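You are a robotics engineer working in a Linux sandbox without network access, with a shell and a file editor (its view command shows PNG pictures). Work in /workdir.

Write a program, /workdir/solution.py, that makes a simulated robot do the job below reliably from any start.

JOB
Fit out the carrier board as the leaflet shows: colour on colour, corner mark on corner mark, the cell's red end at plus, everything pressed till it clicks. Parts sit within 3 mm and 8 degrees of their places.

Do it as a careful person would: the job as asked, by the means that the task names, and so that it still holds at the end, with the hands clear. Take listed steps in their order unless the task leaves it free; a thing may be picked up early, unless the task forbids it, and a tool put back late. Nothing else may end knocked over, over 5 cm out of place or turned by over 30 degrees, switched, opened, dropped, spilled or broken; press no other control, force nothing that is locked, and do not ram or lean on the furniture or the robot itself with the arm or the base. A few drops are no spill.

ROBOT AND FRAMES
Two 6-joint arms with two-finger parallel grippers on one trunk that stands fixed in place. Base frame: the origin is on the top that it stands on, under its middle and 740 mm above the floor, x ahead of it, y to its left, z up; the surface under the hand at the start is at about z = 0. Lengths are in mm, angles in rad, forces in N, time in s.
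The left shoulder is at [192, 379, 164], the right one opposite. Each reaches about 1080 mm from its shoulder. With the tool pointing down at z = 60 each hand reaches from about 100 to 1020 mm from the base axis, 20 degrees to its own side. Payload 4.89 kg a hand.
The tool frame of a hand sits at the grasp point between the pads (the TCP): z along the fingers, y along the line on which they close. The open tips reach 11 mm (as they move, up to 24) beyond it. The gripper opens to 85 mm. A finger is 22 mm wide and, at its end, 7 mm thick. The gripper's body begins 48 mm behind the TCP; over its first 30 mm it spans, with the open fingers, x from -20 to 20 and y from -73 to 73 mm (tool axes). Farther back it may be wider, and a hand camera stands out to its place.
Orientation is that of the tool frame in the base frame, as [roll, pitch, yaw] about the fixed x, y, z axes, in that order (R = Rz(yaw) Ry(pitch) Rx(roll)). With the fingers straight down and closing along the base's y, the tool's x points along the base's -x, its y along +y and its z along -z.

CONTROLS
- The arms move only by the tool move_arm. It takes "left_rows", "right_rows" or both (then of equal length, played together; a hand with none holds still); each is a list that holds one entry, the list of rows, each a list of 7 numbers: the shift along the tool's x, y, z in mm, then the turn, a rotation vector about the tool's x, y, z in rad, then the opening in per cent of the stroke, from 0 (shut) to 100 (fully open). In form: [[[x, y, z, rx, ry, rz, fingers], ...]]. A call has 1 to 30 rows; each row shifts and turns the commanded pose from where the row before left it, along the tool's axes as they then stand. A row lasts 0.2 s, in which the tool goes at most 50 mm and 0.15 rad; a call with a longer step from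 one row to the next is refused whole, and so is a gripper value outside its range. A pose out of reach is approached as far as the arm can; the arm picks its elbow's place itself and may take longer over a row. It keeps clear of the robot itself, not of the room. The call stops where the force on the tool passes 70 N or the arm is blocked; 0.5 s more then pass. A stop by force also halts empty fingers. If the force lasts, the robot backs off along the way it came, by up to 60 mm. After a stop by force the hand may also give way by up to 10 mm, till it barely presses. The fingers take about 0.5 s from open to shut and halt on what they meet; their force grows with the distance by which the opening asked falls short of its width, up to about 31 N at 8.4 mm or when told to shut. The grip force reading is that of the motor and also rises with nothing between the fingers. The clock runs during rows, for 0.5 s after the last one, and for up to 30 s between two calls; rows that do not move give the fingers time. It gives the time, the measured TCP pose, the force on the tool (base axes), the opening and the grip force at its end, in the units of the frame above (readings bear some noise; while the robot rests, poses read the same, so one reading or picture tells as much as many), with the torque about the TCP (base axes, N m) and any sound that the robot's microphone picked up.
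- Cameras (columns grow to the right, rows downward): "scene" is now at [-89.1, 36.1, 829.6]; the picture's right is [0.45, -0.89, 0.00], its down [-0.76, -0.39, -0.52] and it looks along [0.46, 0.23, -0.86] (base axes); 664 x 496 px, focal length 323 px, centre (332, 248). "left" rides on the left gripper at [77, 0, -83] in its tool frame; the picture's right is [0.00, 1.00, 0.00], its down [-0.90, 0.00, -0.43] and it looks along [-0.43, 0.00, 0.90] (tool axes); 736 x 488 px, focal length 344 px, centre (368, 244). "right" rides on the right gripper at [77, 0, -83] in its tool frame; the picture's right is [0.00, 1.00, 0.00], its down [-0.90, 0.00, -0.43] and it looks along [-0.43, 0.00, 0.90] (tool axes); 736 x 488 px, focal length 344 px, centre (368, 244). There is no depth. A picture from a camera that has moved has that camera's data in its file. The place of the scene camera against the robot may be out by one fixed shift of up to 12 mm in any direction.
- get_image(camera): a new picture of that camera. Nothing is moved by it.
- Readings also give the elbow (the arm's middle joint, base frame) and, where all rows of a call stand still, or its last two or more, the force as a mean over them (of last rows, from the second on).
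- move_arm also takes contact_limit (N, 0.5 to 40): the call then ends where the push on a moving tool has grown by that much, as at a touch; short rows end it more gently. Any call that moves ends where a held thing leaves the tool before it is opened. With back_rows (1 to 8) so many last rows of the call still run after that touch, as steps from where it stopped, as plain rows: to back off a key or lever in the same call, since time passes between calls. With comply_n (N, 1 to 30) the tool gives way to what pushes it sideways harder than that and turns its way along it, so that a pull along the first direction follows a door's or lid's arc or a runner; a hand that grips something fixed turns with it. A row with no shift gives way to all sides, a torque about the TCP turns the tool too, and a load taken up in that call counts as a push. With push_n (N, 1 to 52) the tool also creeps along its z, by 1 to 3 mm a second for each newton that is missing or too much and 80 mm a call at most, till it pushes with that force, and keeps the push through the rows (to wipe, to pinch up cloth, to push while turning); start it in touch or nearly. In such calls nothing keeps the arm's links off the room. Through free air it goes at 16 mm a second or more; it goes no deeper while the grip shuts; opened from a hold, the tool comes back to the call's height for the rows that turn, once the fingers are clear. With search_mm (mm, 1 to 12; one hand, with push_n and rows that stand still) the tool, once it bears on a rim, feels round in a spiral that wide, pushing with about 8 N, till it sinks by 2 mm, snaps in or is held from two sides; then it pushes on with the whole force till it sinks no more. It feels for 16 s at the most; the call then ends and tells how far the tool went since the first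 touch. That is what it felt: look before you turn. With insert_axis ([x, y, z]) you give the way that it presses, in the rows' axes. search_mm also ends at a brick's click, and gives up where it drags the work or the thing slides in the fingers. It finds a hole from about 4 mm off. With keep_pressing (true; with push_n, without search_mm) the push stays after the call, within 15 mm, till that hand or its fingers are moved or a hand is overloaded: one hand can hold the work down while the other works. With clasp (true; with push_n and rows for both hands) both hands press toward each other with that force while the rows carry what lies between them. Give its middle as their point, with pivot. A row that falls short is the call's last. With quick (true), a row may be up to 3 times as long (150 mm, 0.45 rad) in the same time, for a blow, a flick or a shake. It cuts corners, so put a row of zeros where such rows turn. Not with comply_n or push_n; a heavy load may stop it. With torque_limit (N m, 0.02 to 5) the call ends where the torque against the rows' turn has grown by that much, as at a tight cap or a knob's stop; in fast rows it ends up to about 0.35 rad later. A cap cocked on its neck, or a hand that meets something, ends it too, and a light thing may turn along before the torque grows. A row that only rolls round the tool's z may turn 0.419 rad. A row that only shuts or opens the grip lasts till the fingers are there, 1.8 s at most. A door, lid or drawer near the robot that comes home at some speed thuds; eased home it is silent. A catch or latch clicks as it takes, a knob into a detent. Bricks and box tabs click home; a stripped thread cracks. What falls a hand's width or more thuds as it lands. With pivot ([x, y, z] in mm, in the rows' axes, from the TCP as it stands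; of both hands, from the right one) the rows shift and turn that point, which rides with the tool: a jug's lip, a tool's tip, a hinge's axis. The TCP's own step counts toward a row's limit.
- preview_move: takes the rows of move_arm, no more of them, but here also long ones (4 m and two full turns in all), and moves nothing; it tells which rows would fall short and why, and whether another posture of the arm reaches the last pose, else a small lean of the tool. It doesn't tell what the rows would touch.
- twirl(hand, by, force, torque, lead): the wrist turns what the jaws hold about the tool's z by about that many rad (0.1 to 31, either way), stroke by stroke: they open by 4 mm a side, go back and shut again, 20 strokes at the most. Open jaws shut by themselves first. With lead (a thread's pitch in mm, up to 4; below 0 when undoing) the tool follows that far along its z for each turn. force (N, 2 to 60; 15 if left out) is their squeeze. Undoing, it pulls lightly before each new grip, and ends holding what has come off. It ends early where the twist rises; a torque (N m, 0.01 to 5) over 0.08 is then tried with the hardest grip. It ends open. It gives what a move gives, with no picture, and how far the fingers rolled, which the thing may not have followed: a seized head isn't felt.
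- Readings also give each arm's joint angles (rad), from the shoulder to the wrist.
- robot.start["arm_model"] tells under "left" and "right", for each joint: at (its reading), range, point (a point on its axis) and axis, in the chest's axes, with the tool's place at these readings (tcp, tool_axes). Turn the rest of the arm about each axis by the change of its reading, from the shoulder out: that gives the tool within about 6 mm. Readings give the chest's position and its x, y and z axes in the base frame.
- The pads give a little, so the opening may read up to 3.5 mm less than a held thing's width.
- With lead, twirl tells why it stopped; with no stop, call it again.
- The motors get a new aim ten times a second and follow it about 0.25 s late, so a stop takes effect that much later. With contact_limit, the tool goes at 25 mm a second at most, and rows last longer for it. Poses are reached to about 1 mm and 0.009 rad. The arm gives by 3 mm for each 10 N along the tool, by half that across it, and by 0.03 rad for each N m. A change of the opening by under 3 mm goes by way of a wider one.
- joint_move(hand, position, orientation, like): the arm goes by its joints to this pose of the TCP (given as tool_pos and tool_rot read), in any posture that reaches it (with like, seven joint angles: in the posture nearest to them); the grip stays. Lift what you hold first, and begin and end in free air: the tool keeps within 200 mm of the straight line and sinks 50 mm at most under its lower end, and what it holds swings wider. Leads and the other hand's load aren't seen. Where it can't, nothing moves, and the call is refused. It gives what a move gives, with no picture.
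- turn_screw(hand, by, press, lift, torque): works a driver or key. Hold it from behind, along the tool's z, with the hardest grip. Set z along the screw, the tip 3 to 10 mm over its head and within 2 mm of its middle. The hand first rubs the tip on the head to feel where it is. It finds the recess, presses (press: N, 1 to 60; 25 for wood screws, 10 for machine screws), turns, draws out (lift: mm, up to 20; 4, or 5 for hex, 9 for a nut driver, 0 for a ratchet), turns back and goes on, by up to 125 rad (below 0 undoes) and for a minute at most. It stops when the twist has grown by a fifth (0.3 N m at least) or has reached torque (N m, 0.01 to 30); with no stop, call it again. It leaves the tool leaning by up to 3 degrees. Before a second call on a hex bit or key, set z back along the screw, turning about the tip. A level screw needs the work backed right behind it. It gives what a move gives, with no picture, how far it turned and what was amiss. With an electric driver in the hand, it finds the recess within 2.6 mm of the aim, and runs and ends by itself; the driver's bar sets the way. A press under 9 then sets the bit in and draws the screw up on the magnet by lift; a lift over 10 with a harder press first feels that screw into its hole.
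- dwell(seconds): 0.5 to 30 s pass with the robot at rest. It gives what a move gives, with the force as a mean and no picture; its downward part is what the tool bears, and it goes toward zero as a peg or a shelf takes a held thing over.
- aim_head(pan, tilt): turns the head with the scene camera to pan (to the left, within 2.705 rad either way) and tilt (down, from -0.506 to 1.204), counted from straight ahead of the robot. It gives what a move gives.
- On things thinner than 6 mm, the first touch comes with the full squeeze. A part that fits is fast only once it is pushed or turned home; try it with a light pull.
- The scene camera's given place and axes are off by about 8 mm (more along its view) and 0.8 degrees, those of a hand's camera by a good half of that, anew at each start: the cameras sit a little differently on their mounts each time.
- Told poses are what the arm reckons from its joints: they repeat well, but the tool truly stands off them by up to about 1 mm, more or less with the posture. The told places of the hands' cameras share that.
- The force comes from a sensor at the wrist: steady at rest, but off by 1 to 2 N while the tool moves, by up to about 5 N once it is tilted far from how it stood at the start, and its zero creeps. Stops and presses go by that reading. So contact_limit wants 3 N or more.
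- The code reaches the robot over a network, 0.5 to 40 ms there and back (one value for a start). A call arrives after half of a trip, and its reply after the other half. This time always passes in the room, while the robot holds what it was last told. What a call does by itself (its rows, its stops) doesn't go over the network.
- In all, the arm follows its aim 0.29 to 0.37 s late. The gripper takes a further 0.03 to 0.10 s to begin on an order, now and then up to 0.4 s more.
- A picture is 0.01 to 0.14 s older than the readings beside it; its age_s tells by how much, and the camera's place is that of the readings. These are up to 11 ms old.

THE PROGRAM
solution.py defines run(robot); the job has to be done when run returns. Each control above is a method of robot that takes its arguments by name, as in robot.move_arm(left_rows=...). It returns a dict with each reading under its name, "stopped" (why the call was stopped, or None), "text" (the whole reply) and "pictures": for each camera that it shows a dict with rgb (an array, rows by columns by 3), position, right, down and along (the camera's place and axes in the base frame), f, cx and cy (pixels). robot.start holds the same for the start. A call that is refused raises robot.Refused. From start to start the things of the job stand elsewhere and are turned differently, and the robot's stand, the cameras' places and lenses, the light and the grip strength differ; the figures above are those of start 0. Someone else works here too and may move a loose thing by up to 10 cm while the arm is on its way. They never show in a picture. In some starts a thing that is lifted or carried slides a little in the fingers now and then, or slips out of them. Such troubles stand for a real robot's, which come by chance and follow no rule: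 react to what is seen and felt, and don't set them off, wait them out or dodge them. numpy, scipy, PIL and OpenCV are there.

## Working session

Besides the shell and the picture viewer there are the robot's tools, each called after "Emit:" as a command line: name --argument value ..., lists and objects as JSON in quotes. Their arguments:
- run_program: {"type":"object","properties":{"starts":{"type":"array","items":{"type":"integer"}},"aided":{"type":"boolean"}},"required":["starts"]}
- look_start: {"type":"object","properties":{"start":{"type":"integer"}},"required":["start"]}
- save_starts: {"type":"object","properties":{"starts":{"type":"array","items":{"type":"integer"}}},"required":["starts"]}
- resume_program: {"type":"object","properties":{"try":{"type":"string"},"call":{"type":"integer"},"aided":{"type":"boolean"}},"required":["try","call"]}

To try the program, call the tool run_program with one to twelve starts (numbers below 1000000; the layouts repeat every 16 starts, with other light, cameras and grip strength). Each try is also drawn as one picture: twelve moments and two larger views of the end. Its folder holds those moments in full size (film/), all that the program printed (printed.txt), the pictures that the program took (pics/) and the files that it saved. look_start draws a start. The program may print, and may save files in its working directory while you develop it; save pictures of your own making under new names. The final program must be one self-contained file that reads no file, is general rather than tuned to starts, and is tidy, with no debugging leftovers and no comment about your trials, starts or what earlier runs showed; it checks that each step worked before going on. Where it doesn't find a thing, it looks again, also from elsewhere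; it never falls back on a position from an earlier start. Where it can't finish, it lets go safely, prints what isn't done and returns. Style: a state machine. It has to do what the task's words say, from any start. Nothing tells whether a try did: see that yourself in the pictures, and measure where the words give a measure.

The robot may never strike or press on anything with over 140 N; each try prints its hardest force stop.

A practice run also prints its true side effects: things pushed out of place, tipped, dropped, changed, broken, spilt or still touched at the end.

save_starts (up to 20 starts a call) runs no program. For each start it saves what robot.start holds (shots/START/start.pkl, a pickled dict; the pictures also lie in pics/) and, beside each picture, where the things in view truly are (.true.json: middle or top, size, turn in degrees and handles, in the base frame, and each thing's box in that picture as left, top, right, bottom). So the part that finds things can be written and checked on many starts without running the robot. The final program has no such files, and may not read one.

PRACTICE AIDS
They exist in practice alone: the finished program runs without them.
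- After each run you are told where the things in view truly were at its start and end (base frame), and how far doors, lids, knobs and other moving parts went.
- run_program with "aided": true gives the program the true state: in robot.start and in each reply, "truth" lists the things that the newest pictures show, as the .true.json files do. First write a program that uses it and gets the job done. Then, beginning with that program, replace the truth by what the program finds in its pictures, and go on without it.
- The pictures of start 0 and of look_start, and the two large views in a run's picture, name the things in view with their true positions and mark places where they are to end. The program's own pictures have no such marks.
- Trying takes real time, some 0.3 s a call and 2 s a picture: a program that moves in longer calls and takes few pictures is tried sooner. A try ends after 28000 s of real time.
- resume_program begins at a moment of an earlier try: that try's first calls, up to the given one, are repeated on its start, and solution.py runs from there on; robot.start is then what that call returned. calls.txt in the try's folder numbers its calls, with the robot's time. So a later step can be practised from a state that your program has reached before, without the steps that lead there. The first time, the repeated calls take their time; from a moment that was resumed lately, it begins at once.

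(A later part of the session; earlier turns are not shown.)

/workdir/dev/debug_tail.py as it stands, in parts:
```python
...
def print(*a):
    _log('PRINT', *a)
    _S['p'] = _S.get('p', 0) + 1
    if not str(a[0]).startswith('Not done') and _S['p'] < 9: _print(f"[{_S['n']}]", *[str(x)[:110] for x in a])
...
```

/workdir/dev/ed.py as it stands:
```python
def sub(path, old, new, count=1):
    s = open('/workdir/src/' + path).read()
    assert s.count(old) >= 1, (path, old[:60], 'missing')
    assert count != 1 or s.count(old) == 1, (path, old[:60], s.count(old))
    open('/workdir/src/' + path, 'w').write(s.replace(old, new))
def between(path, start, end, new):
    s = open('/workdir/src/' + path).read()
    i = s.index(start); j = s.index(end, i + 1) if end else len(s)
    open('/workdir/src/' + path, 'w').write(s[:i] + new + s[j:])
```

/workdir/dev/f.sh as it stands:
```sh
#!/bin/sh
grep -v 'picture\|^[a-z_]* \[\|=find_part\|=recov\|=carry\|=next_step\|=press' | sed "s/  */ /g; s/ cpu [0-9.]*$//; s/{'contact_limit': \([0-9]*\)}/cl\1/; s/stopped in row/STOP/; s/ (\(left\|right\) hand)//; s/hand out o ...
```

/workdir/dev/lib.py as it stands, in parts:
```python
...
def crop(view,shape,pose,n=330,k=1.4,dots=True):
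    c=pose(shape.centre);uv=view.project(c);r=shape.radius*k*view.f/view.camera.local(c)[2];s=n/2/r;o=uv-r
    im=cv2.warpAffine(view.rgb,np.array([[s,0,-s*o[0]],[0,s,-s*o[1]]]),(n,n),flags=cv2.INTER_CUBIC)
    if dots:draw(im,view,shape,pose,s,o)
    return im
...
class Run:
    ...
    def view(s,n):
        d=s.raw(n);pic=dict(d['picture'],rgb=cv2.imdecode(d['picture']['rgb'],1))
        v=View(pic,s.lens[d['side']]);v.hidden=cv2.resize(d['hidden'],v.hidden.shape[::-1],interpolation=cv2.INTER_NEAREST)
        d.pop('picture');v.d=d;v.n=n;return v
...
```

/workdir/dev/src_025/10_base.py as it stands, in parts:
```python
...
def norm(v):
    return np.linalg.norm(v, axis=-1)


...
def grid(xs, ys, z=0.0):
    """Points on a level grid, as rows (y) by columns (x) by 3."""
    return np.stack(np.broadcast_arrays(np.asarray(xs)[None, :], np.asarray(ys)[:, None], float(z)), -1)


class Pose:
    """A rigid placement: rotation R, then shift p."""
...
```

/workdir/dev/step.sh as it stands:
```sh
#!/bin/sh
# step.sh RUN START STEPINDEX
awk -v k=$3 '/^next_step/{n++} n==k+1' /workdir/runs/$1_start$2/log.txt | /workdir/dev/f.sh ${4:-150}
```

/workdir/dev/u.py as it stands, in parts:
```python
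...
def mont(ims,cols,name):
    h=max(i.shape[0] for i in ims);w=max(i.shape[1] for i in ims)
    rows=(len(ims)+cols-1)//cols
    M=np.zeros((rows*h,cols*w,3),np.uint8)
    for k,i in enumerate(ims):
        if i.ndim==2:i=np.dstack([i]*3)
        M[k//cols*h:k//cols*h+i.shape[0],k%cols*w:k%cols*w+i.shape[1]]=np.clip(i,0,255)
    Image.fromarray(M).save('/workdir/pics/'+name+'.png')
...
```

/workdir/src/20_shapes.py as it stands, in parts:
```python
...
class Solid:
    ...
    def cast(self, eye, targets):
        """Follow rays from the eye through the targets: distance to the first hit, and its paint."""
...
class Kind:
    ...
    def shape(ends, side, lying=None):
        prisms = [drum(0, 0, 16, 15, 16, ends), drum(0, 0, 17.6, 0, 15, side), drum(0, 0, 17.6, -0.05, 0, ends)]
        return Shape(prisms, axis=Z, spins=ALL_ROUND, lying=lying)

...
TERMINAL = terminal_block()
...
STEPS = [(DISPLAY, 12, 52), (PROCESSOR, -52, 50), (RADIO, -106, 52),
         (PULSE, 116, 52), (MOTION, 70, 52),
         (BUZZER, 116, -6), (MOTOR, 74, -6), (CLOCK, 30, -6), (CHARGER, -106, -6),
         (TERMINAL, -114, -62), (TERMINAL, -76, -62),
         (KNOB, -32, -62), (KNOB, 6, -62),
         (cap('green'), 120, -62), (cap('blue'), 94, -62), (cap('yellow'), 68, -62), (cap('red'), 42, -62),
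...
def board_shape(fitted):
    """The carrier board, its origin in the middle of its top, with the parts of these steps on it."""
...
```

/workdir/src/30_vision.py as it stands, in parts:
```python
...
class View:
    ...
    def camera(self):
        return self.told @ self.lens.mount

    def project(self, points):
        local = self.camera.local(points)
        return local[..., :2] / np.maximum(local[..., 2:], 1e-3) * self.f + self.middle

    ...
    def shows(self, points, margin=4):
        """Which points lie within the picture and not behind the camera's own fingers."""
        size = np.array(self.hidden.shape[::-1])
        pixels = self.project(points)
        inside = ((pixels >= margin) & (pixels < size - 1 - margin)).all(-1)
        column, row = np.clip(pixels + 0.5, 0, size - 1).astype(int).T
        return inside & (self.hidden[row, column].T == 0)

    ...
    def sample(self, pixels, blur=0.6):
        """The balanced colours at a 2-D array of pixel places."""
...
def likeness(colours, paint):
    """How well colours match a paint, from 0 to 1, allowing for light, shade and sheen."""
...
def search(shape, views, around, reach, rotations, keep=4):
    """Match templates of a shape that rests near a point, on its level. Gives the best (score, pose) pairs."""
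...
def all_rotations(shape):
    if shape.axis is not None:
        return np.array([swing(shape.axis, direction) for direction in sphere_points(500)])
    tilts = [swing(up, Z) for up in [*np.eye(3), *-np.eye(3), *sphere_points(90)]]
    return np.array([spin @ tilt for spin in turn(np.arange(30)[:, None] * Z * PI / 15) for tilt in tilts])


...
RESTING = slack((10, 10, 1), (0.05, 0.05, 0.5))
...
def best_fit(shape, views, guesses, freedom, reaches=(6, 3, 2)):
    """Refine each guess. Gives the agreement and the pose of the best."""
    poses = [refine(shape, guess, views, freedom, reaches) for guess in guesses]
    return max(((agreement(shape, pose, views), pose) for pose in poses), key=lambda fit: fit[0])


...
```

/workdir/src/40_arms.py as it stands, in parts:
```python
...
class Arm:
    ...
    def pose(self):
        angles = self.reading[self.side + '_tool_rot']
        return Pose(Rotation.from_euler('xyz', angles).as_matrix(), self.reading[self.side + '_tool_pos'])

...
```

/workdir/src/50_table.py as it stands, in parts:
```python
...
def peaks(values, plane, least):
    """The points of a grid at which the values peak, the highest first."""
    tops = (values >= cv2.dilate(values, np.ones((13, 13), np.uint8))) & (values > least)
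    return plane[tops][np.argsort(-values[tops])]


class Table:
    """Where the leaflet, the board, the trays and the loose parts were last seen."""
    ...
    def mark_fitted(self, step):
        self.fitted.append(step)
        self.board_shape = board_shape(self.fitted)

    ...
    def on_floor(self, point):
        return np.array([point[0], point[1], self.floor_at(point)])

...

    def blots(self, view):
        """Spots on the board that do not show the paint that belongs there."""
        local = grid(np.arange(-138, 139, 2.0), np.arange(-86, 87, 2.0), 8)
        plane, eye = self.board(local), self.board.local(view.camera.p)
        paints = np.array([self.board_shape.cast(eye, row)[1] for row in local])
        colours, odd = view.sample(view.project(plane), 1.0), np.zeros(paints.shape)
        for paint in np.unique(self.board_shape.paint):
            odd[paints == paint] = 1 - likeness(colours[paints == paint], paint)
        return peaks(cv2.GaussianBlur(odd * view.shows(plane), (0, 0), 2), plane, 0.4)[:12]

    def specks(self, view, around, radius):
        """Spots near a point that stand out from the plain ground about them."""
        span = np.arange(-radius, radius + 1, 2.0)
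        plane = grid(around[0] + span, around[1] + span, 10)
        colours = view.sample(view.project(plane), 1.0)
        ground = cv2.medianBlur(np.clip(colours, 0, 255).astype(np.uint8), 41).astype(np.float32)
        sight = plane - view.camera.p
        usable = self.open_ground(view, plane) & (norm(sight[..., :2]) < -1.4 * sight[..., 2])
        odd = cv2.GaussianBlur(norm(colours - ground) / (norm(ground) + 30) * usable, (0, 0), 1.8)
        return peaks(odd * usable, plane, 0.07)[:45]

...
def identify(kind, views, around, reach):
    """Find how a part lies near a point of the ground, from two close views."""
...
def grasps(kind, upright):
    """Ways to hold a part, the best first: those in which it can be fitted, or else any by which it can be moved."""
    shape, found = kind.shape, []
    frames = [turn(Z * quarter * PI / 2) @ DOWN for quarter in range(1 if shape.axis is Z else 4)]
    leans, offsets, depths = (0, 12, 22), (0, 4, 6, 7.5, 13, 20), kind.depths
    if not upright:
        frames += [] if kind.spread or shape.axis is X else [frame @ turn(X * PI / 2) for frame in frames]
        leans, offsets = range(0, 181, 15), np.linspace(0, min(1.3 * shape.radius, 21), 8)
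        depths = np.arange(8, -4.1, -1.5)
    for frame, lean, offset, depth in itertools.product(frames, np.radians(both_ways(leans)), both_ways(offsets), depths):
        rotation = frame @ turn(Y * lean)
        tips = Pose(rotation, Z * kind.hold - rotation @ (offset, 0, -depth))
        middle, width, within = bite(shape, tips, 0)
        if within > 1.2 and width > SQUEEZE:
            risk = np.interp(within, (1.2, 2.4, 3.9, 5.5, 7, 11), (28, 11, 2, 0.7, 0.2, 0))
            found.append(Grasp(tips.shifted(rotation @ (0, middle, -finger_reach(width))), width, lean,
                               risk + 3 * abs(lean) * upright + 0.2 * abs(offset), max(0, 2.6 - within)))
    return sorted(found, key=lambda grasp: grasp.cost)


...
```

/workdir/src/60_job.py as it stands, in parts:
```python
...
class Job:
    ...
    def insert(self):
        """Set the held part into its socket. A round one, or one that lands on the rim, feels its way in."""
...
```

```bash
cd /workdir; dev/step.sh 033 90 4 170 | grep "cl5\|cl4" | head -8;  dev/step.sh 033 106 4 170 | grep "cl5\|cl4" | head -2; dev/step.sh 033 106 10 170 | grep "=choose_grasp\|PRINT\|=inspect\|STOP\|=pick" | tail -n +31 | tail -14; grep -n "picture" runs/033_start106/log.txt | awk '$2>=424 && $2<=450' | head
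```

```text
 184 r n10 [244.3 329.7 36.3] F [-0.1 -0.1 0.8] w32.0/32.0 g0 cl5
 198 r n10 [244.1 329. 35.8] F [-0.3 -0.6 2.5] w27.2/26.8 g0 cl5
 212 r n10 [255.3 328.1 36.3] F [-0.3 0.4 0.2] w30.4/30.0 g0 cl5
 228 r n10 [243.9 328.6 35.2] F [-0.1 0.2 0.4] w32.4/32.0 g0 cl5
 233 r n22 [372.6 289.4 35.7] F [-0.4 0.2 1.4] w24.0/19.0 g13 cl4
 249 l n9 [372.3 288.7 32.1] F [-0.2 0.2 -0.1] w32.0/32.0 g0 cl5
 257 l n5 [ 306. -176.3 53.2] F [-0.3 0.5 3.3] w24.0/19.0 g13 cl4
 186 r n10 [242.8 329.4 34.7] F [ 0.1 -0.1 -0.4] w31.9/32.0 g0 cl5
 191 r n23 [368. 286.1 35.2] F [ 0. 0.6 -0.3] w24.0/19.0 g18 cl4
 =inspect terminal block:0.27<[ 308.1 -136.9 38.7] y163.8 t123.1> ERR [-152.3 -46.9 -0.8] yaw -17.2 tt 90
 =inspect terminal block:0.13<[ 386.4 -191.5 39.5] y-104.5 t96.4> ERR [ -55.6 -101. 6.3] yaw 74.5 tt 90
 =inspect terminal block:0.31<[ 396.4 -121.6 57.5] y-177.6 t156.2> ERR [-54.9 -34.5 17.2] yaw 1.4 tt 90
 =inspect terminal block:0.59<[451.1 -82.2 22.3] y1.0 t78.5> ERR [-0.7 -1. -1.4] yaw -180.0 tt 90
 =choose_grasp left ROUND cost 8.2 w21 open 29 lean -30 [-11.4 0. -6.5] <[448.1 28.3 1.5] y30.0 t15.0>
 =pick score=0.46 short=-0.17 within=6.43 <[450.7 -82.7 22.3] y0.8 t78.5> ERR [-1.2 -1.6 -1.4] yaw 179.8 tt 90
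 675 l n25 [443.1 38.9 29.9] F [-0.6 1.2 0.3] w20.9/16.0 g19 cl4 STOP 25: touch
 =inspect terminal block:0.71<[449. 26.1 6.1] y-150.0 t88.6> ERR [-1. -0.6 -0. ] yaw 0.0 tt 90
 =choose_grasp left ROUND cost 5.4 w21 open 29 lean -60 [-0. 0. 1.] <[368.1 27.7 1.5] y30.0 t15.0>
 =pick score=0.76 short=0.05 within=7.04 <[449.2 26.6 6.1] y30.0 t88.6> ERR [-0.8 -0.1 -0. ] yaw 180.0 tt 90
 =inspect terminal block:0.72<[368.1 26.5 -0. ] y-150.0 t0.0> ERR [-0.9 -0.5 -0. ] yaw 0.0 tt 0
 =choose_grasp left direct cost 0.1 w13 open 21 lean 0 [ 0. 0. -4.] <[-76. -62. 0.6] y-0.0 t0.0>
 =pick score=0.84 short=-0.52 within=10.27 <[367.9 26.2 -0. ] y-150.3 t0.0> ERR [-1.1 -0.8 -0. ] yaw -0.3 tt 0
636:   428 picture right
638:   431 picture right
642:   434 picture right
650:   437 picture right
652:   440 picture right
656:   443 picture right
664:   446 picture right
666:   449 picture right
```

```bash
cd /workdir/dev; cat > q106.py <<'EOF'
from lib import *
r=Run('033_start106')
ims=[]
for n in (428,431,434,437):
    v=r.view(n); im=v.rgb.copy()
    uv=v.project(np.array([451.8,-91,30])); cv2.circle(im,tuple(map(int,uv)),40,(255,0,0),1); ims.append(im); print(n,v.d['state'])
mont(ims,2)
EOF
python q106.py; sed -n 630,668p ../runs/033_start106/log.txt | cut -c1-150 | grep -v " r n\| l n"
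```

```text
428 inspect
431 inspect
434 find_part
437 inspect
 =slipped cpu 0.0
find_part [terminal block] t=790.0
 =find_part cpu 0.0
inspect [terminal block] t=790.0
   428 picture right
   431 picture right
 =inspect terminal block:0.37<[441.1 -63.3  30.2] y-140.2 t70.9> ERR [-1.5 27.7  1.7] yaw 38.8 tt 90  near [] cpu 8.2
find_part [terminal block] t=793.7
   434 picture right
 =find_part cpu 2.2
find_part [terminal block] t=803.8
 =find_part cpu 10.8
find_part [terminal block] t=803.8
 =find_part cpu 0.0
inspect [terminal block] t=803.8
   437 picture right
   440 picture right
 =inspect terminal block:0.41<[449.6 -70.9  48.7] y-0.1 t158.7> ERR [-2.2 23.8  8.5] yaw 178.9 tt 90 REJ near ['terminal block:0.39'] cpu 9.1
find_part [terminal block] t=820.1
   443 picture right
 =find_part cpu 1.5
find_part [terminal block] t=832.7
 =find_part cpu 10.1
find_part [terminal block] t=832.7
 =find_part cpu 0.0
inspect [terminal block] t=832.7
   446 picture right
   449 picture right
 =inspect terminal block:0.26<[304.3 -44.    9.8] y-0.1 t7.4> ERR [-146.7   47.8  -10.4] yaw 178.9 tt 90  near ['knob:0.24', 'green cap:0.31', 'termin
find_part [terminal block] t=848.0Traceback (most recent call last):
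  File "/workdir/dev/q106.py", line 7, in <module>
    mont(ims,2)
    ~~~~^^^^^^^
TypeError: mont() missing 1 required positional argument: 'name'
```

View /workdir/pics/a.png

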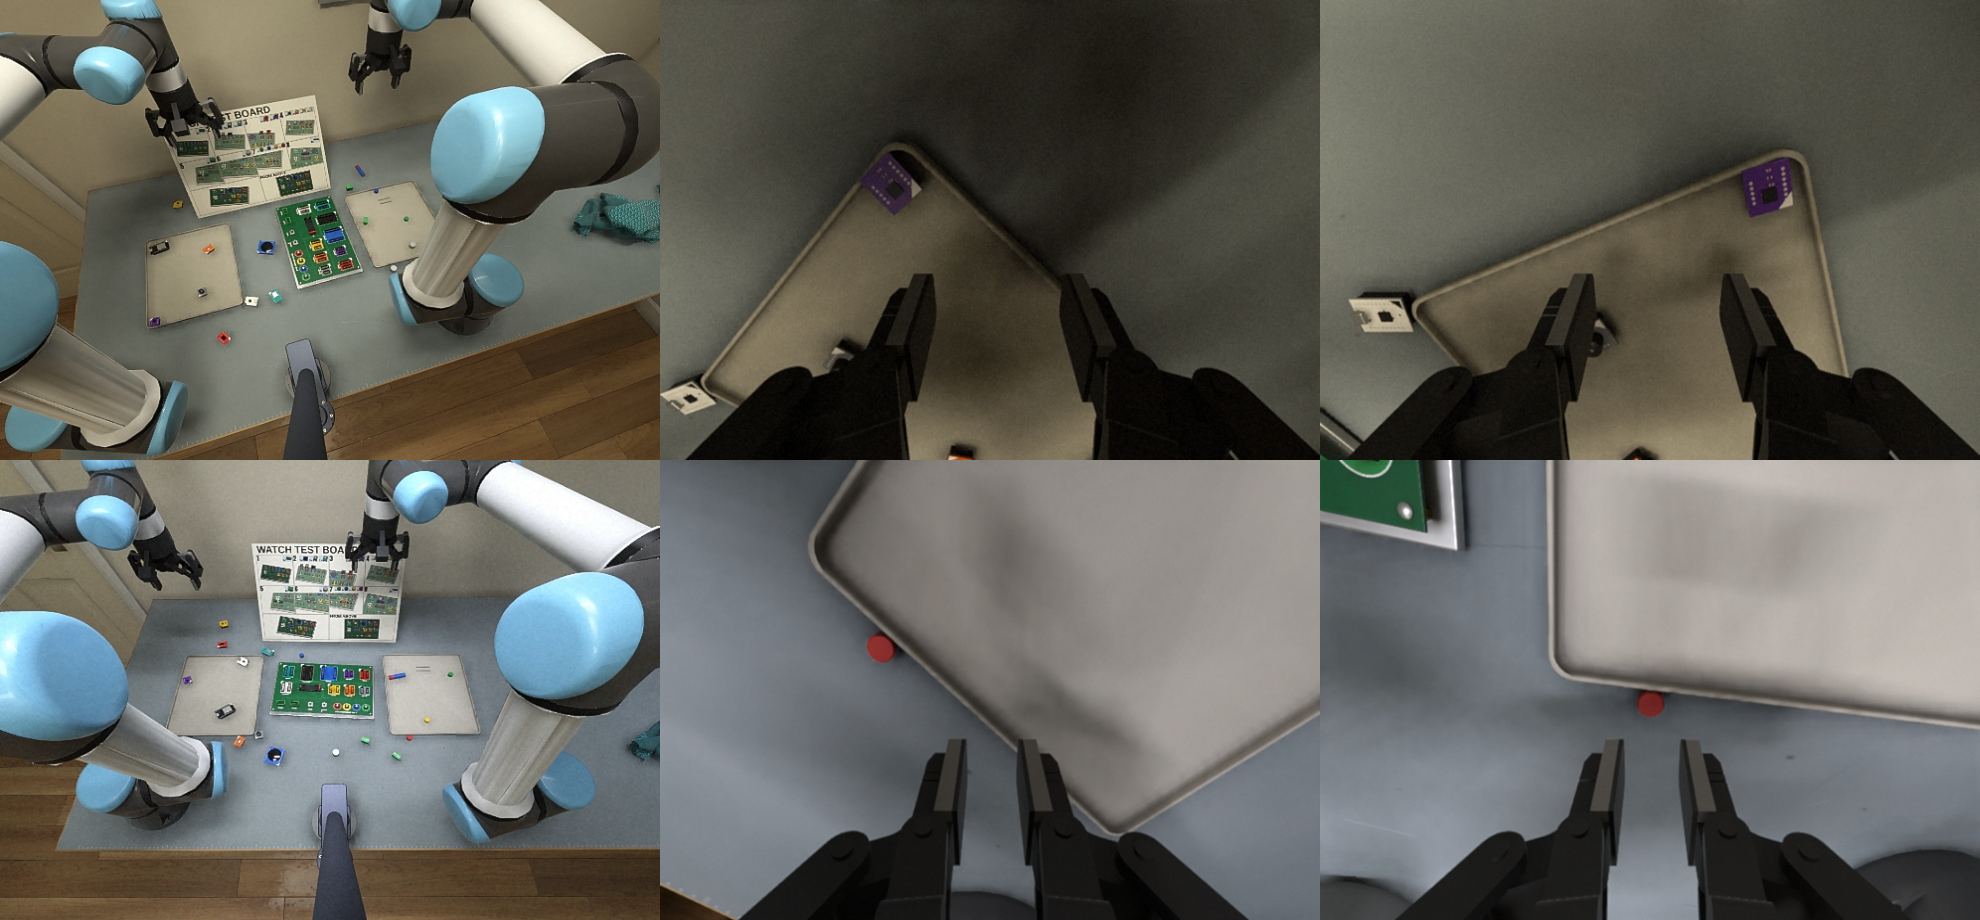

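```bash
cd /workdir/dev; grep -A8 "def mont" u.py; sed -i "s/mont(ims,2)/mont(ims,2,'a')/" q106.py; python q106.py
```

```text
def mont(ims,cols,name):
    h=max(i.shape[0] for i in ims);w=max(i.shape[1] for i in ims)
    rows=(len(ims)+cols-1)//cols
    M=np.zeros((rows*h,cols*w,3),np.uint8)
    for k,i in enumerate(ims):
        if i.ndim==2:i=np.dstack([i]*3)
        M[k//cols*h:k//cols*h+i.shape[0],k%cols*w:k%cols*w+i.shape[1]]=np.clip(i,0,255)
    Image.fromarray(M).save('/workdir/pics/'+name+'.png')
from scipy.spatial.transform import Rotation as Rot
428 inspect
431 inspect
434 find_part
437 inspect
```

View /workdir/pics/a.png

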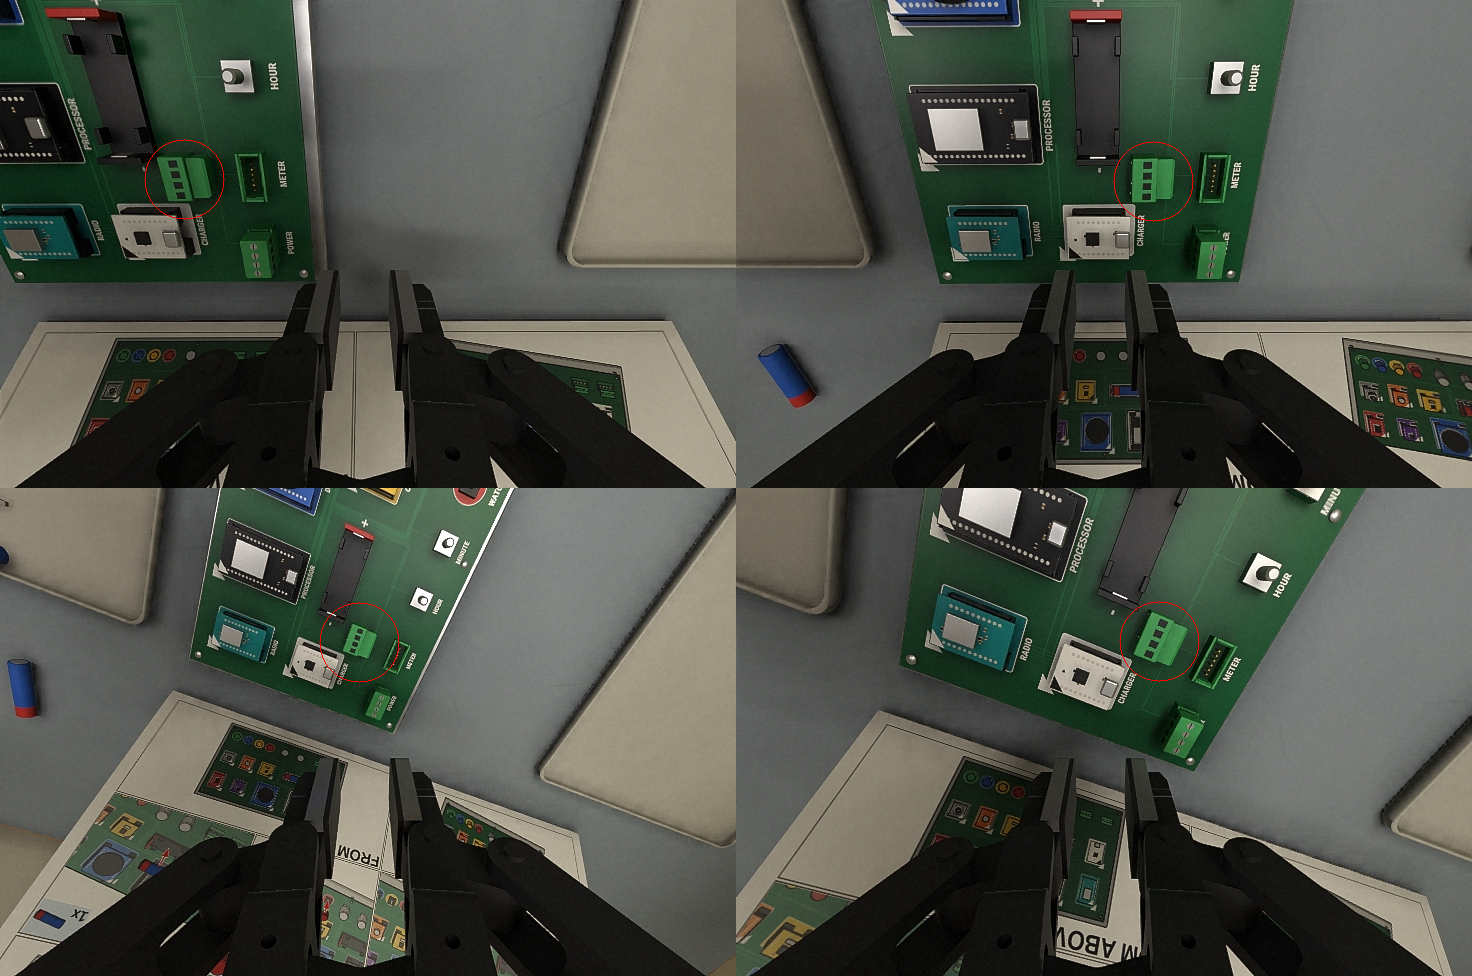

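```bash
cd /workdir; cat src/30_vision.py
```

```text
# ---------------------------------------------------------------------------------------------
# Vision
# ---------------------------------------------------------------------------------------------

@dataclass
class Lens:
    """What has been learnt about a camera: how it sits on its mount, and its colour balance."""
    mount: Pose = Pose()
    balance: np.ndarray = field(default_factory=lambda: np.ones(3, np.float32))


class View:
    """A picture, with the place of the camera that took it."""

    def __init__(self, picture, lens):
        axes = np.column_stack([picture['right'], picture['down'], picture['along']])
        self.told = Pose(turn(rotvec(axes)), picture['position'])
        self.lens = lens
        self.rgb = np.ascontiguousarray(picture['rgb'], np.uint8)
        self.f = picture['f']
        self.middle = np.array([picture['cx'], picture['cy']]) - 0.5
        self.hidden = np.zeros(self.rgb.shape[:2], np.uint8)

    @property
    def camera(self):
        return self.told @ self.lens.mount

    def project(self, points):
        local = self.camera.local(points)
        return local[..., :2] / np.maximum(local[..., 2:], 1e-3) * self.f + self.middle

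    def ground(self, pixels, z):
        """Where the lines of sight through these pixels meet the level z."""
        camera = self.camera
        rays = (np.asarray(pixels) - self.middle) / self.f @ camera.R[:, :2].T + camera.R[:, 2]
        return camera.p + rays * (z - camera.p[2]) / np.minimum(rays[..., 2:], -1e-3)

    def shows(self, points, margin=4):
        """Which points lie within the picture and not behind the camera's own fingers."""
        size = np.array(self.hidden.shape[::-1])
        pixels = self.project(points)
        inside = ((pixels >= margin) & (pixels < size - 1 - margin)).all(-1)
        column, row = np.clip(pixels + 0.5, 0, size - 1).astype(int).T
        return inside & (self.hidden[row, column].T == 0)

    def hide(self, points):
        """Leave out the part of the picture that a thing with these points covers."""
        cv2.fillConvexPoly(self.hidden, cv2.convexHull(np.round(self.project(points)).astype(np.int32)), 1)

    def sample(self, pixels, blur=0.6):
        """The balanced colours at a 2-D array of pixel places."""
        pixels = np.clip(pixels, 0, np.array(self.hidden.shape[::-1]) - 1)
        low = np.maximum(pixels.min((0, 1)).astype(int) - 5, 0)
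        high = pixels.max((0, 1)).astype(int) + 6
        image = cv2.GaussianBlur(self.rgb[low[1]:high[1], low[0]:high[0]] * self.lens.balance, (0, 0), blur)
        return cv2.remap(image, (pixels - low).astype(np.float32), None, cv2.INTER_LINEAR)


def likeness(colours, paint):
    """How well colours match a paint, from 0 to 1, allowing for light, shade and sheen."""
    rgb, (_, least, most) = PAINT_RGB[paint], PAINTS[PAINT_NAMES[paint]]
    best = 0
    for sheen in (0, 0.25):
        tone = rgb + sheen * (rgb.max() - rgb)
        gain = np.clip(colours @ tone / (tone @ tone), least, most)
        miss = norm(colours - gain[..., None] * tone) / (7 + 0.1 * norm(colours))
        best = np.maximum(best, 1 / (1 + miss ** 4))
    return best


def contrast(change, colours):
    """A change of colour as the strength of an edge, from 0 to 1."""
    level = (change / (4 + 0.035 * norm(colours))) ** 2
    return level / (1 + level)


EDGE_BINS = 8


def evidence(shape, views, plane):
    """Maps over a level grid of points: edges by their heading, then the likeness to each paint."""
    total, count = 0.003, 0.01
    for view in views:
        pixels, seen = view.project(plane), view.shows(plane, 1)
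        if not seen.any():
            continue
        coarser = np.median(norm(np.gradient(pixels, axis=1))[seen])
        patch = view.sample(pixels, np.clip(0.4 * coarser, 0.5, 6))
        gx, gy = (cv2.Sobel(patch, cv2.CV_32F, dx, 1 - dx, scale=0.125 / min(1, coarser)) for dx in (1, 0))
        heading = 0.5 * np.arctan2(2 * dot(gx, gy), dot(gx, gx) - dot(gy, gy))
        strength = contrast(np.sqrt(dot(gx, gx) + dot(gy, gy)), patch)
        maps = [cv2.GaussianBlur(cv2.dilate(strength * np.cos(heading - k * PI / EDGE_BINS) ** 6, None), (0, 0), 0.8)
                for k in range(EDGE_BINS)]
        maps += [likeness(patch, paint) if paint in shape.paint else 0 * strength for paint in range(len(PAINTS))]
        total, count = total + np.array(maps) * seen, count + seen
    return (np.broadcast_to(total / count, (EDGE_BINS + len(PAINTS), *plane.shape[:2])) * 255).astype(np.uint8)


def search(shape, views, around, reach, rotations, keep=4):
    """Match templates of a shape that rests near a point, on its level. Gives the best (score, pose) pairs."""
    eye, middle = views[0].camera.p, around + Z * (shape.centre - shape.low)
    scale = shape.detail / shape.radius
    shifts, extent = int(np.ceil(reach * scale)), int(shape.detail * 1.6)
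    span = np.arange(-shifts - extent, shifts + extent + 1) / scale
    plane = middle + grid(span, span)
    windows = sliding_window_view(evidence(shape, views, plane), (2 * shifts + 1,) * 2, axis=(1, 2))

    def on_plane(points, rotation):
        rays = (points - shape.centre) @ rotation.T + middle - eye
        return (eye - middle + rays * (middle[2] - eye[2]) / rays[:, 2:])[:, :2] * scale

    found = []
    for rotation in rotations:
        side = int(np.argmax(Shape.SIDES @ ((eye - middle) @ rotation)))
        edges, tangents, faces, paints = shape.look(rotation).template(side)
        ahead, spots = np.split(on_plane(np.vstack([edges + tangents, edges, faces]), rotation), [len(edges)])
        along = ahead - spots[:len(edges)]
        bins = np.round(np.arctan2(along[:, 0], -along[:, 1]) * EDGE_BINS / PI).astype(int) % EDGE_BINS
        columns, rows = np.clip(np.round(spots).astype(int) + extent, 0, 2 * extent).T
        total = windows[np.concatenate([bins, EDGE_BINS + paints]), rows, columns].sum(0, dtype=np.uint16)
        row, column = divmod(int(total.argmax()), total.shape[1])
        found.append((total[row, column] / (510 * Shape.SAMPLES), rotation, plane[row + extent, column + extent]))

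    best = []
    for score, rotation, spot in sorted(found, key=lambda item: -item[0]):
        if len(best) == keep:
            break
        if all(angle_between(shape, rotation, pose.R) > 0.6 for _, pose in best):
            level = around[2] - ((shape.points - shape.centre) @ rotation[2]).min()
            centre = eye + (spot - eye) * (level - eye[2]) / (spot[2] - eye[2])
            best.append((score, Pose(rotation, centre - rotation @ shape.centre)))
    return best


def angle_between(shape, a, b):
    """The angle between two rotations of a shape; a round shape's spin does not count."""
    cosine = (np.trace(a.T @ b) - 1) / 2 if shape.axis is None else (a @ shape.axis) @ (b @ shape.axis)
    return np.arccos(np.clip(cosine, -1, 1))


def upright_rotations(shape):
    count = 1 if shape.axis is Z else int(2.4 * shape.detail)
    return turn(np.arange(count)[:, None] * Z * 2 * PI / count)


def all_rotations(shape):
    if shape.axis is not None:
        return np.array([swing(shape.axis, direction) for direction in sphere_points(500)])
    tilts = [swing(up, Z) for up in [*np.eye(3), *-np.eye(3), *sphere_points(90)]]
    return np.array([spin @ tilt for spin in turn(np.arange(30)[:, None] * Z * PI / 15) for tilt in tilts])


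class Outline:
    """The edges of a shape that a view should show, to be matched with those in the picture."""

    def __init__(self, shape, pose, view, use=None):
        self.view, shape = view, shape.look(pose.R)
        index, across, ahead, behind = shape.visible_edges(pose.local(view.camera.p))
        keep = view.shows(pose(shape.points[index]))
        if use is not None:
            keep &= use(pose(shape.points[index]))
        self.index, self.across, ahead, behind = index[keep], across[keep], ahead[keep], behind[keep]
        self.points, self.tangents = shape.points[self.index], shape.tangents[self.index]
        self.known = (ahead != behind) & (ahead != BACKGROUND) & (behind != BACKGROUND)
        self.change = unit(PAINT_RGB[ahead] - PAINT_RGB[behind])
        self.trust = np.where(ahead == behind, 0.3, 1.0)

    def match(self, pose, reach):
        """For each sample: its place, the pixels gained per mm of shift, the pixels to go, the edge's strength."""
        view, points = self.view, pose(self.points)
        if not len(points):
            return points, points, np.zeros(0), np.zeros(0)
        pixels = view.project(points)
        along = unit(view.project(pose(self.points + 0.1 * self.tangents)) - pixels)
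        normal = along[:, ::-1] * [1, -1]
        normal *= np.sign(dot(normal, view.project(pose(self.points + 0.1 * self.across)) - pixels))[:, None]
        steps = np.arange(-np.ceil(2 * reach) - 3, np.ceil(2 * reach) + 4) / 2
        line = pixels[:, None] + steps[:, None] * normal[:, None]
        lanes = np.split(view.sample(np.vstack([line + side * along[:, None] for side in (-1, 0, 1)])), 3)
        profile = sum(lanes) / 3
        change, steps = (profile[:, 4:] - profile[:, :-4]) / 2, steps[2:-2]
        size = np.where(self.known[:, None], np.maximum(dot(change, self.change[:, None]), 0), norm(change))
        before, here, after, steps = size[:, :-2], size[:, 1:-1], size[:, 2:], steps[1:-1]
        crosswise = here ** 2 / (here ** 2 + norm(lanes[2] - lanes[0])[:, 3:-3] ** 2 / 4 + 1e-6)
        strength = np.minimum(1, 1.6 * contrast(here, profile[:, 3:-3])) * crosswise ** 2
        strength *= (here >= before) & (here > after)
        pick = np.arange(len(points)), (strength * here ** 0.3 / (1 + (steps / reach) ** 2 * 2)).argmax(1)
        bend = np.maximum(2 * here[pick] - before[pick] - after[pick], 1e-6)
        miss = steps[pick[1]] + np.clip(0.25 * (after[pick] - before[pick]) / bend, -0.25, 0.25)
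        camera = view.camera
        local = camera.local(points)
        gain = np.column_stack([normal, -dot(normal, local[:, :2]) / local[:, 2]]) * view.f / local[:, 2:]
        return points, gain @ camera.R.T, miss, strength[pick]

    def equations(self, pose, reach):
        """The matches as weighted equations: places, gains and pixels to go."""
        points, gain, miss, strength = self.match(pose, reach)
        weight = np.sqrt(self.trust * strength) / (1 + (miss / (0.45 * reach)) ** 2)
        return points, gain * weight[:, None], miss * weight

    def support(self, pose):
        """How well the picture bears out the outline all round, from 0 to 1."""
        points, _, miss, strength = self.match(pose, 2)
        if len(points) < 10:
            return 0.0
        right, down = (self.view.project(points) - self.view.project(points.mean(0))).T
        sectors = self.trust * np.maximum(0, np.cos(np.arctan2(down, right) - np.arange(8)[:, None] * PI / 4)) ** 4
        shares = sectors @ (strength / (1 + (miss / 1.2) ** 4)) / (sectors.sum(1) + 0.3)
        return np.exp(np.average(np.log(shares + 0.02), weights=np.minimum(1, sectors.sum(1))))


def slack(shift, rotation, axes=np.eye(3)):
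    """How far a fit may leave its first guess: spreads along and about the given axes, as weights."""
    spread = np.concatenate([np.broadcast_to(shift, 3), np.broadcast_to(rotation, 3)])
    return np.kron(np.eye(2), axes.T) / spread[:, None]


FREE = slack(10, 0.5)
RESTING = slack((10, 10, 1), (0.05, 0.05, 0.5))
UPRIGHT = slack((10, 10, 0.7), (1e-4, 1e-4, 0.5))
SLIDING = slack((30, 30, 1e-3), (1e-5, 1e-5, 0.5))


def refine(shape, guess, views, freedom, reaches=(6, 3, 2), use=None):
    """Move a pose till the shape's edges lie on those in the pictures."""
    pose = guess
    for reach in reaches:
        outlines = [Outline(shape, pose, view, use) for view in views]
        for _ in range(3):
            centre = pose(shape.centre)
            rows = [freedom]
            misses = [freedom @ np.concatenate([guess(shape.centre) - centre, rotvec(guess.R @ pose.R.T)])]
            for outline in outlines:
                points, gain, miss = outline.equations(pose, reach)
                rows.append(np.hstack([gain, np.cross(points - centre, gain)]))
                misses.append(miss)
            step = np.linalg.lstsq(np.vstack(rows), np.concatenate(misses), rcond=None)[0]
            pose = pose.turned(turn(step[3:]), centre).shifted(step[:3])
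    return pose


def paint_match(shape, pose, view):
    """How well a picture shows each of the shape's paints in its place, from 0 to 1."""
    eye = pose.local(view.camera.p)
    span = np.linspace(-1, 1, 44) * shape.radius
    targets = shape.centre + grid(span, span).reshape(-1, 3) @ swing(Z, unit(eye - shape.centre)).T
    paints = shape.look(pose.R).cast(eye, targets)[1]
    seen = (paints != BACKGROUND) & view.shows(pose(targets))
    if not seen.any():
        return 0.0
    colours, paints = view.sample(view.project(pose(targets[seen]))[None])[0], paints[seen]
    present, areas = np.unique(paints, return_counts=True)
    main = present[areas.argmax()]
    light = np.median(norm(colours[paints == main]))
    matches = []
    for paint in present:
        match = likeness(colours[paints == paint], paint)
        if paint != main and PAINT_NAMES[paint] in ('white', 'black'):
            ratio = (norm(colours[paints == paint]) + 10) / (light + 10)
            match = np.clip((ratio if PAINT_NAMES[paint] == 'white' else 1 / ratio) * 4 - 4, 0, 1) * (0.5 + match / 2)
        matches.append(match.mean())
    return float(np.exp(np.average(np.log(np.add(matches, 0.1)), weights=areas ** 0.5)) - 0.1)


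def agreement(shape, pose, views):
    """How well pictures bear out a pose, from 0 to 1: edges where they should be, paints as they should be."""
    return float(np.mean([Outline(shape, pose, view).support(pose) * paint_match(shape, pose, view) for view in views]))


def best_fit(shape, views, guesses, freedom, reaches=(6, 3, 2)):
    """Refine each guess. Gives the agreement and the pose of the best."""
    poses = [refine(shape, guess, views, freedom, reaches) for guess in guesses]
    return max(((agreement(shape, pose, views), pose) for pose in poses), key=lambda fit: fit[0])


def sweep(shape, views, spots, reach, keep, facing=-1.0):
    """Search for a large upright thing round many spots. Gives the likeliest poses.

    Its y axis has to point away from the robot by a cosine of at least facing.
    """
    rotations = upright_rotations(shape)
    found = [search(shape, views, spot, reach, rotations[rotations[:, :, 1] @ unit(spot) >= facing], 1)[0]
             for spot in spots]
    nudges = turn(np.linspace(-0.15, 0.15, 13)[:, None] * Z)
    return [search(shape, views, pose(shape.centre) * (1, 1, 0), reach / 2, nudges @ pose.R, 1)[0][1]
            for _, pose in sorted(found, key=lambda hit: -hit[0])[:keep]]


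def neutral_balance(colours):
    """Gains that turn the typical one of these colours into a neutral grey."""
    colours = colours[(colours.max(1) < 250) & (colours.min(1) > 20)].astype(np.float32)
    return np.median(colours.mean(1, keepdims=True) / colours, 0) if len(colours) else np.ones(3, np.float32)
```

```bash
cd /workdir/dev; cat > q106.py <<'EOF'
from lib import *
np.set_printoptions(precision=1,suppress=True,linewidth=200)
r=Run('033_start106')
T=Table(); T.leaflet,T.board,T.trays=r.leaflet,r.board,r.trays
v=r.view(434)
for i in v.d['fitted']: T.mark_fitted(STEPS[i])
T.board=Pose(*v.d['board'])
tr=np.array([451.8,-91,30]); k=TERMINAL
print([t for t in v.d['truth'] if 'term' in t['name']])
sp=T.specks(v,np.array([453,-61,18.]),220); bl=T.blots(v)
print('specks',len(sp),'blots',bl[:,:2].round())
for b in bl:
    if norm((b-tr)[:2])<30:
        hits=search(k.shape,[v],T.on_floor(b),.6*k.shape.radius+7,all_rotations(k.shape),8)
        for h,p in hits:
            s,q=best_fit(k.shape,[v],[p],RESTING,(3,2)); print(b,f'{h:.2f} {s:.2f}',p(k.shape.centre),np.degrees([p.tilt,q.tilt]),q(k.shape.centre))
vs=[r.view(428),r.view(431)]
for off in ((0,0),(8,8),(0,14)):
    s=identify(k,vs,T.on_floor(tr+(*off,0)),16); print(s.score,s.centre,np.degrees(s.pose.tilt))
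mont([crop(w,k.shape,s.pose) for w in vs+[v]],3,'a')
EOF
python q106.py
```

```text
[{'name': 'green terminal block', 'centre': [452.0, -91.0, 25.0], 'size': [21.0, 13.0, 20.0], 'yaw': -179.0, 'tilt': 90, 'foot_top_z': [19.0, 32.0]}, {'name': 'green terminal block', 'centre': [490.0, -61.0, 29.0], 'size': [21.0, 13.0, 20.0], 'yaw': -180.0, 'tilt': 0, 'foot_top_z': [19.0, 39.0]}]
specks 17 blots [[ 372.  -50.]
 [ 406.  -51.]
 [ 384.  -68.]
 [ 340.  -46.]
 [ 380. -116.]
 [ 426. -141.]
 [ 484.  -97.]
 [ 469. -179.]
 [ 454.  -59.]
 [ 388. -160.]]
0.5236298685871987 [452.5 -90.7  24.9] 94.19158565629903
0.5152092927982734 [452.5 -90.7  24.7] 93.85960480055031
0.5978653320926743 [451.2 -90.7  25.2] 95.03083850237911
```

```bash
cd /workdir; grep -n "^PAINTS" -A16 src/20_shapes.py; cat > /tmp/e.py <<'EOF'
import sys; sys.path.insert(0,'dev')
from ed import sub, between
T='50_table.py'
between(T,"    def blots(self, view):","    def specks(",'''    def blots(self, view):
        """Spots on the board that do not show the paint that belongs there, or a lighter green than its own."""
        local = grid(np.arange(-138, 139, 2.0), np.arange(-86, 87, 2.0), 8)
        plane, eye = self.board(local), self.board.local(view.camera.p)
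        paints = np.array([self.board_shape.cast(eye, row)[1] for row in local])
        colours, odd = view.sample(view.project(plane), 1.0), np.zeros(paints.shape)
        for paint in np.unique(self.board_shape.paint):
            odd[paints == paint] = 1 - likeness(colours[paints == paint], paint)
        bare, green = paints == self.board_shape.paint[0], np.clip(colours[..., 1], 1, 255)
        usual = cv2.medianBlur(np.where(bare, green, np.median(green[bare])).astype(np.uint8), 31)
        odd = np.maximum(odd, bare * np.clip(3 * (green / usual - 1.05), 0, 1))
        return peaks(cv2.GaussianBlur(odd * view.shows(plane), (0, 0), 2), plane, 0.4)[:16]

''')
sub(T,"max(0, 2.6 - within)))","1.5 * max(0, 2.9 - within)))")
EOF
python /tmp/e.py; cd dev; python q106.py
```

```text
6:PAINTS = {
7-    'teal': ((25, 125, 118), 0.3, 1.9),
8-    'blue': ((35, 72, 155), 0.25, 1.9),
9-    'purple': ((92, 45, 140), 0.25, 1.9),
10-    'red': ((175, 38, 38), 0.25, 1.7),
11-    'yellow': ((205, 165, 30), 0.25, 1.5),
12-    'orange': ((210, 102, 42), 0.25, 1.5),
13-    'green': ((62, 150, 75), 0.2, 1.8),
14-    'resist': ((35, 105, 58), 0.3, 1.9),
15-    'black': ((28, 28, 28), 0.0, 2.2),
16-    'grey': ((112, 112, 116), 0.4, 1.7),
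17-    'silver': ((170, 170, 170), 0.35, 1.5),
18-    'dull': ((85, 85, 85), 0.25, 1.9),
19-    'white': ((220, 220, 215), 0.55, 1.2),
20-    'pale': ((120, 152, 115), 0.5, 1.4),
21-    'beige': ((180, 170, 152), 0.5, 1.4),
22-}
[{'name': 'green terminal block', 'centre': [452.0, -91.0, 25.0], 'size': [21.0, 13.0, 20.0], 'yaw': -179.0, 'tilt': 90, 'foot_top_z': [19.0, 32.0]}, {'name': 'green terminal block', 'centre': [490.0, -61.0, 29.0], 'size': [21.0, 13.0, 20.0], 'yaw': -180.0, 'tilt': 0, 'foot_top_z': [19.0, 39.0]}]
specks 17 blots [[ 452.  -87.]
 [ 372.  -50.]
 [ 340.  -46.]
 [ 406.  -51.]
 [ 384.  -68.]
 [ 380. -116.]
 [ 482.  -97.]
 [ 424. -141.]
 [ 480. -151.]
 [ 469. -179.]
 [ 454.  -59.]
 [ 388. -160.]]
[451.9 -87.   26. ] 0.89 0.31 [ 453.9 -103.2   29.8] [76.5 77. ] [ 453.7 -102.3   29.8]
[451.9 -87.   26. ] 0.86 0.26 [ 456.3 -104.    33. ] [142.1 142.2] [ 456.6 -103.8   33. ]
[451.9 -87.   26. ] 0.86 0.39 [455.3 -91.   30.3] [93.2 91.8] [454.9 -90.6  30.1]
[451.9 -87.   26. ] 0.86 0.58 [451.9 -95.5  28.1] [180.  173.6] [451.6 -94.5  27.8]
[451.9 -87.   26. ] 0.85 0.68 [450.9 -96.3  29.4] [171.5 172. ] [451.2 -96.5  29.6]
[451.9 -87.   26. ] 0.85 0.42 [447.3 -75.2  32.3] [127.7 127.6] [446.3 -75.   32.4]
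[451.9 -87.   26. ] 0.85 0.45 [448.8 -90.9  28.4] [90.  90.1] [449.  -91.   28.1]
[451.9 -87.   26. ] 0.83 0.57 [451.  -90.7  24.4] [90.  91.2] [451.2 -90.8  24.1]
0.5236298685871987 [452.5 -90.7  24.9] 94.19158565629903
0.5152092927982734 [452.5 -90.7  24.7] 93.85960480055031
0.5978653320926743 [451.2 -90.7  25.2] 95.03083850237911
```

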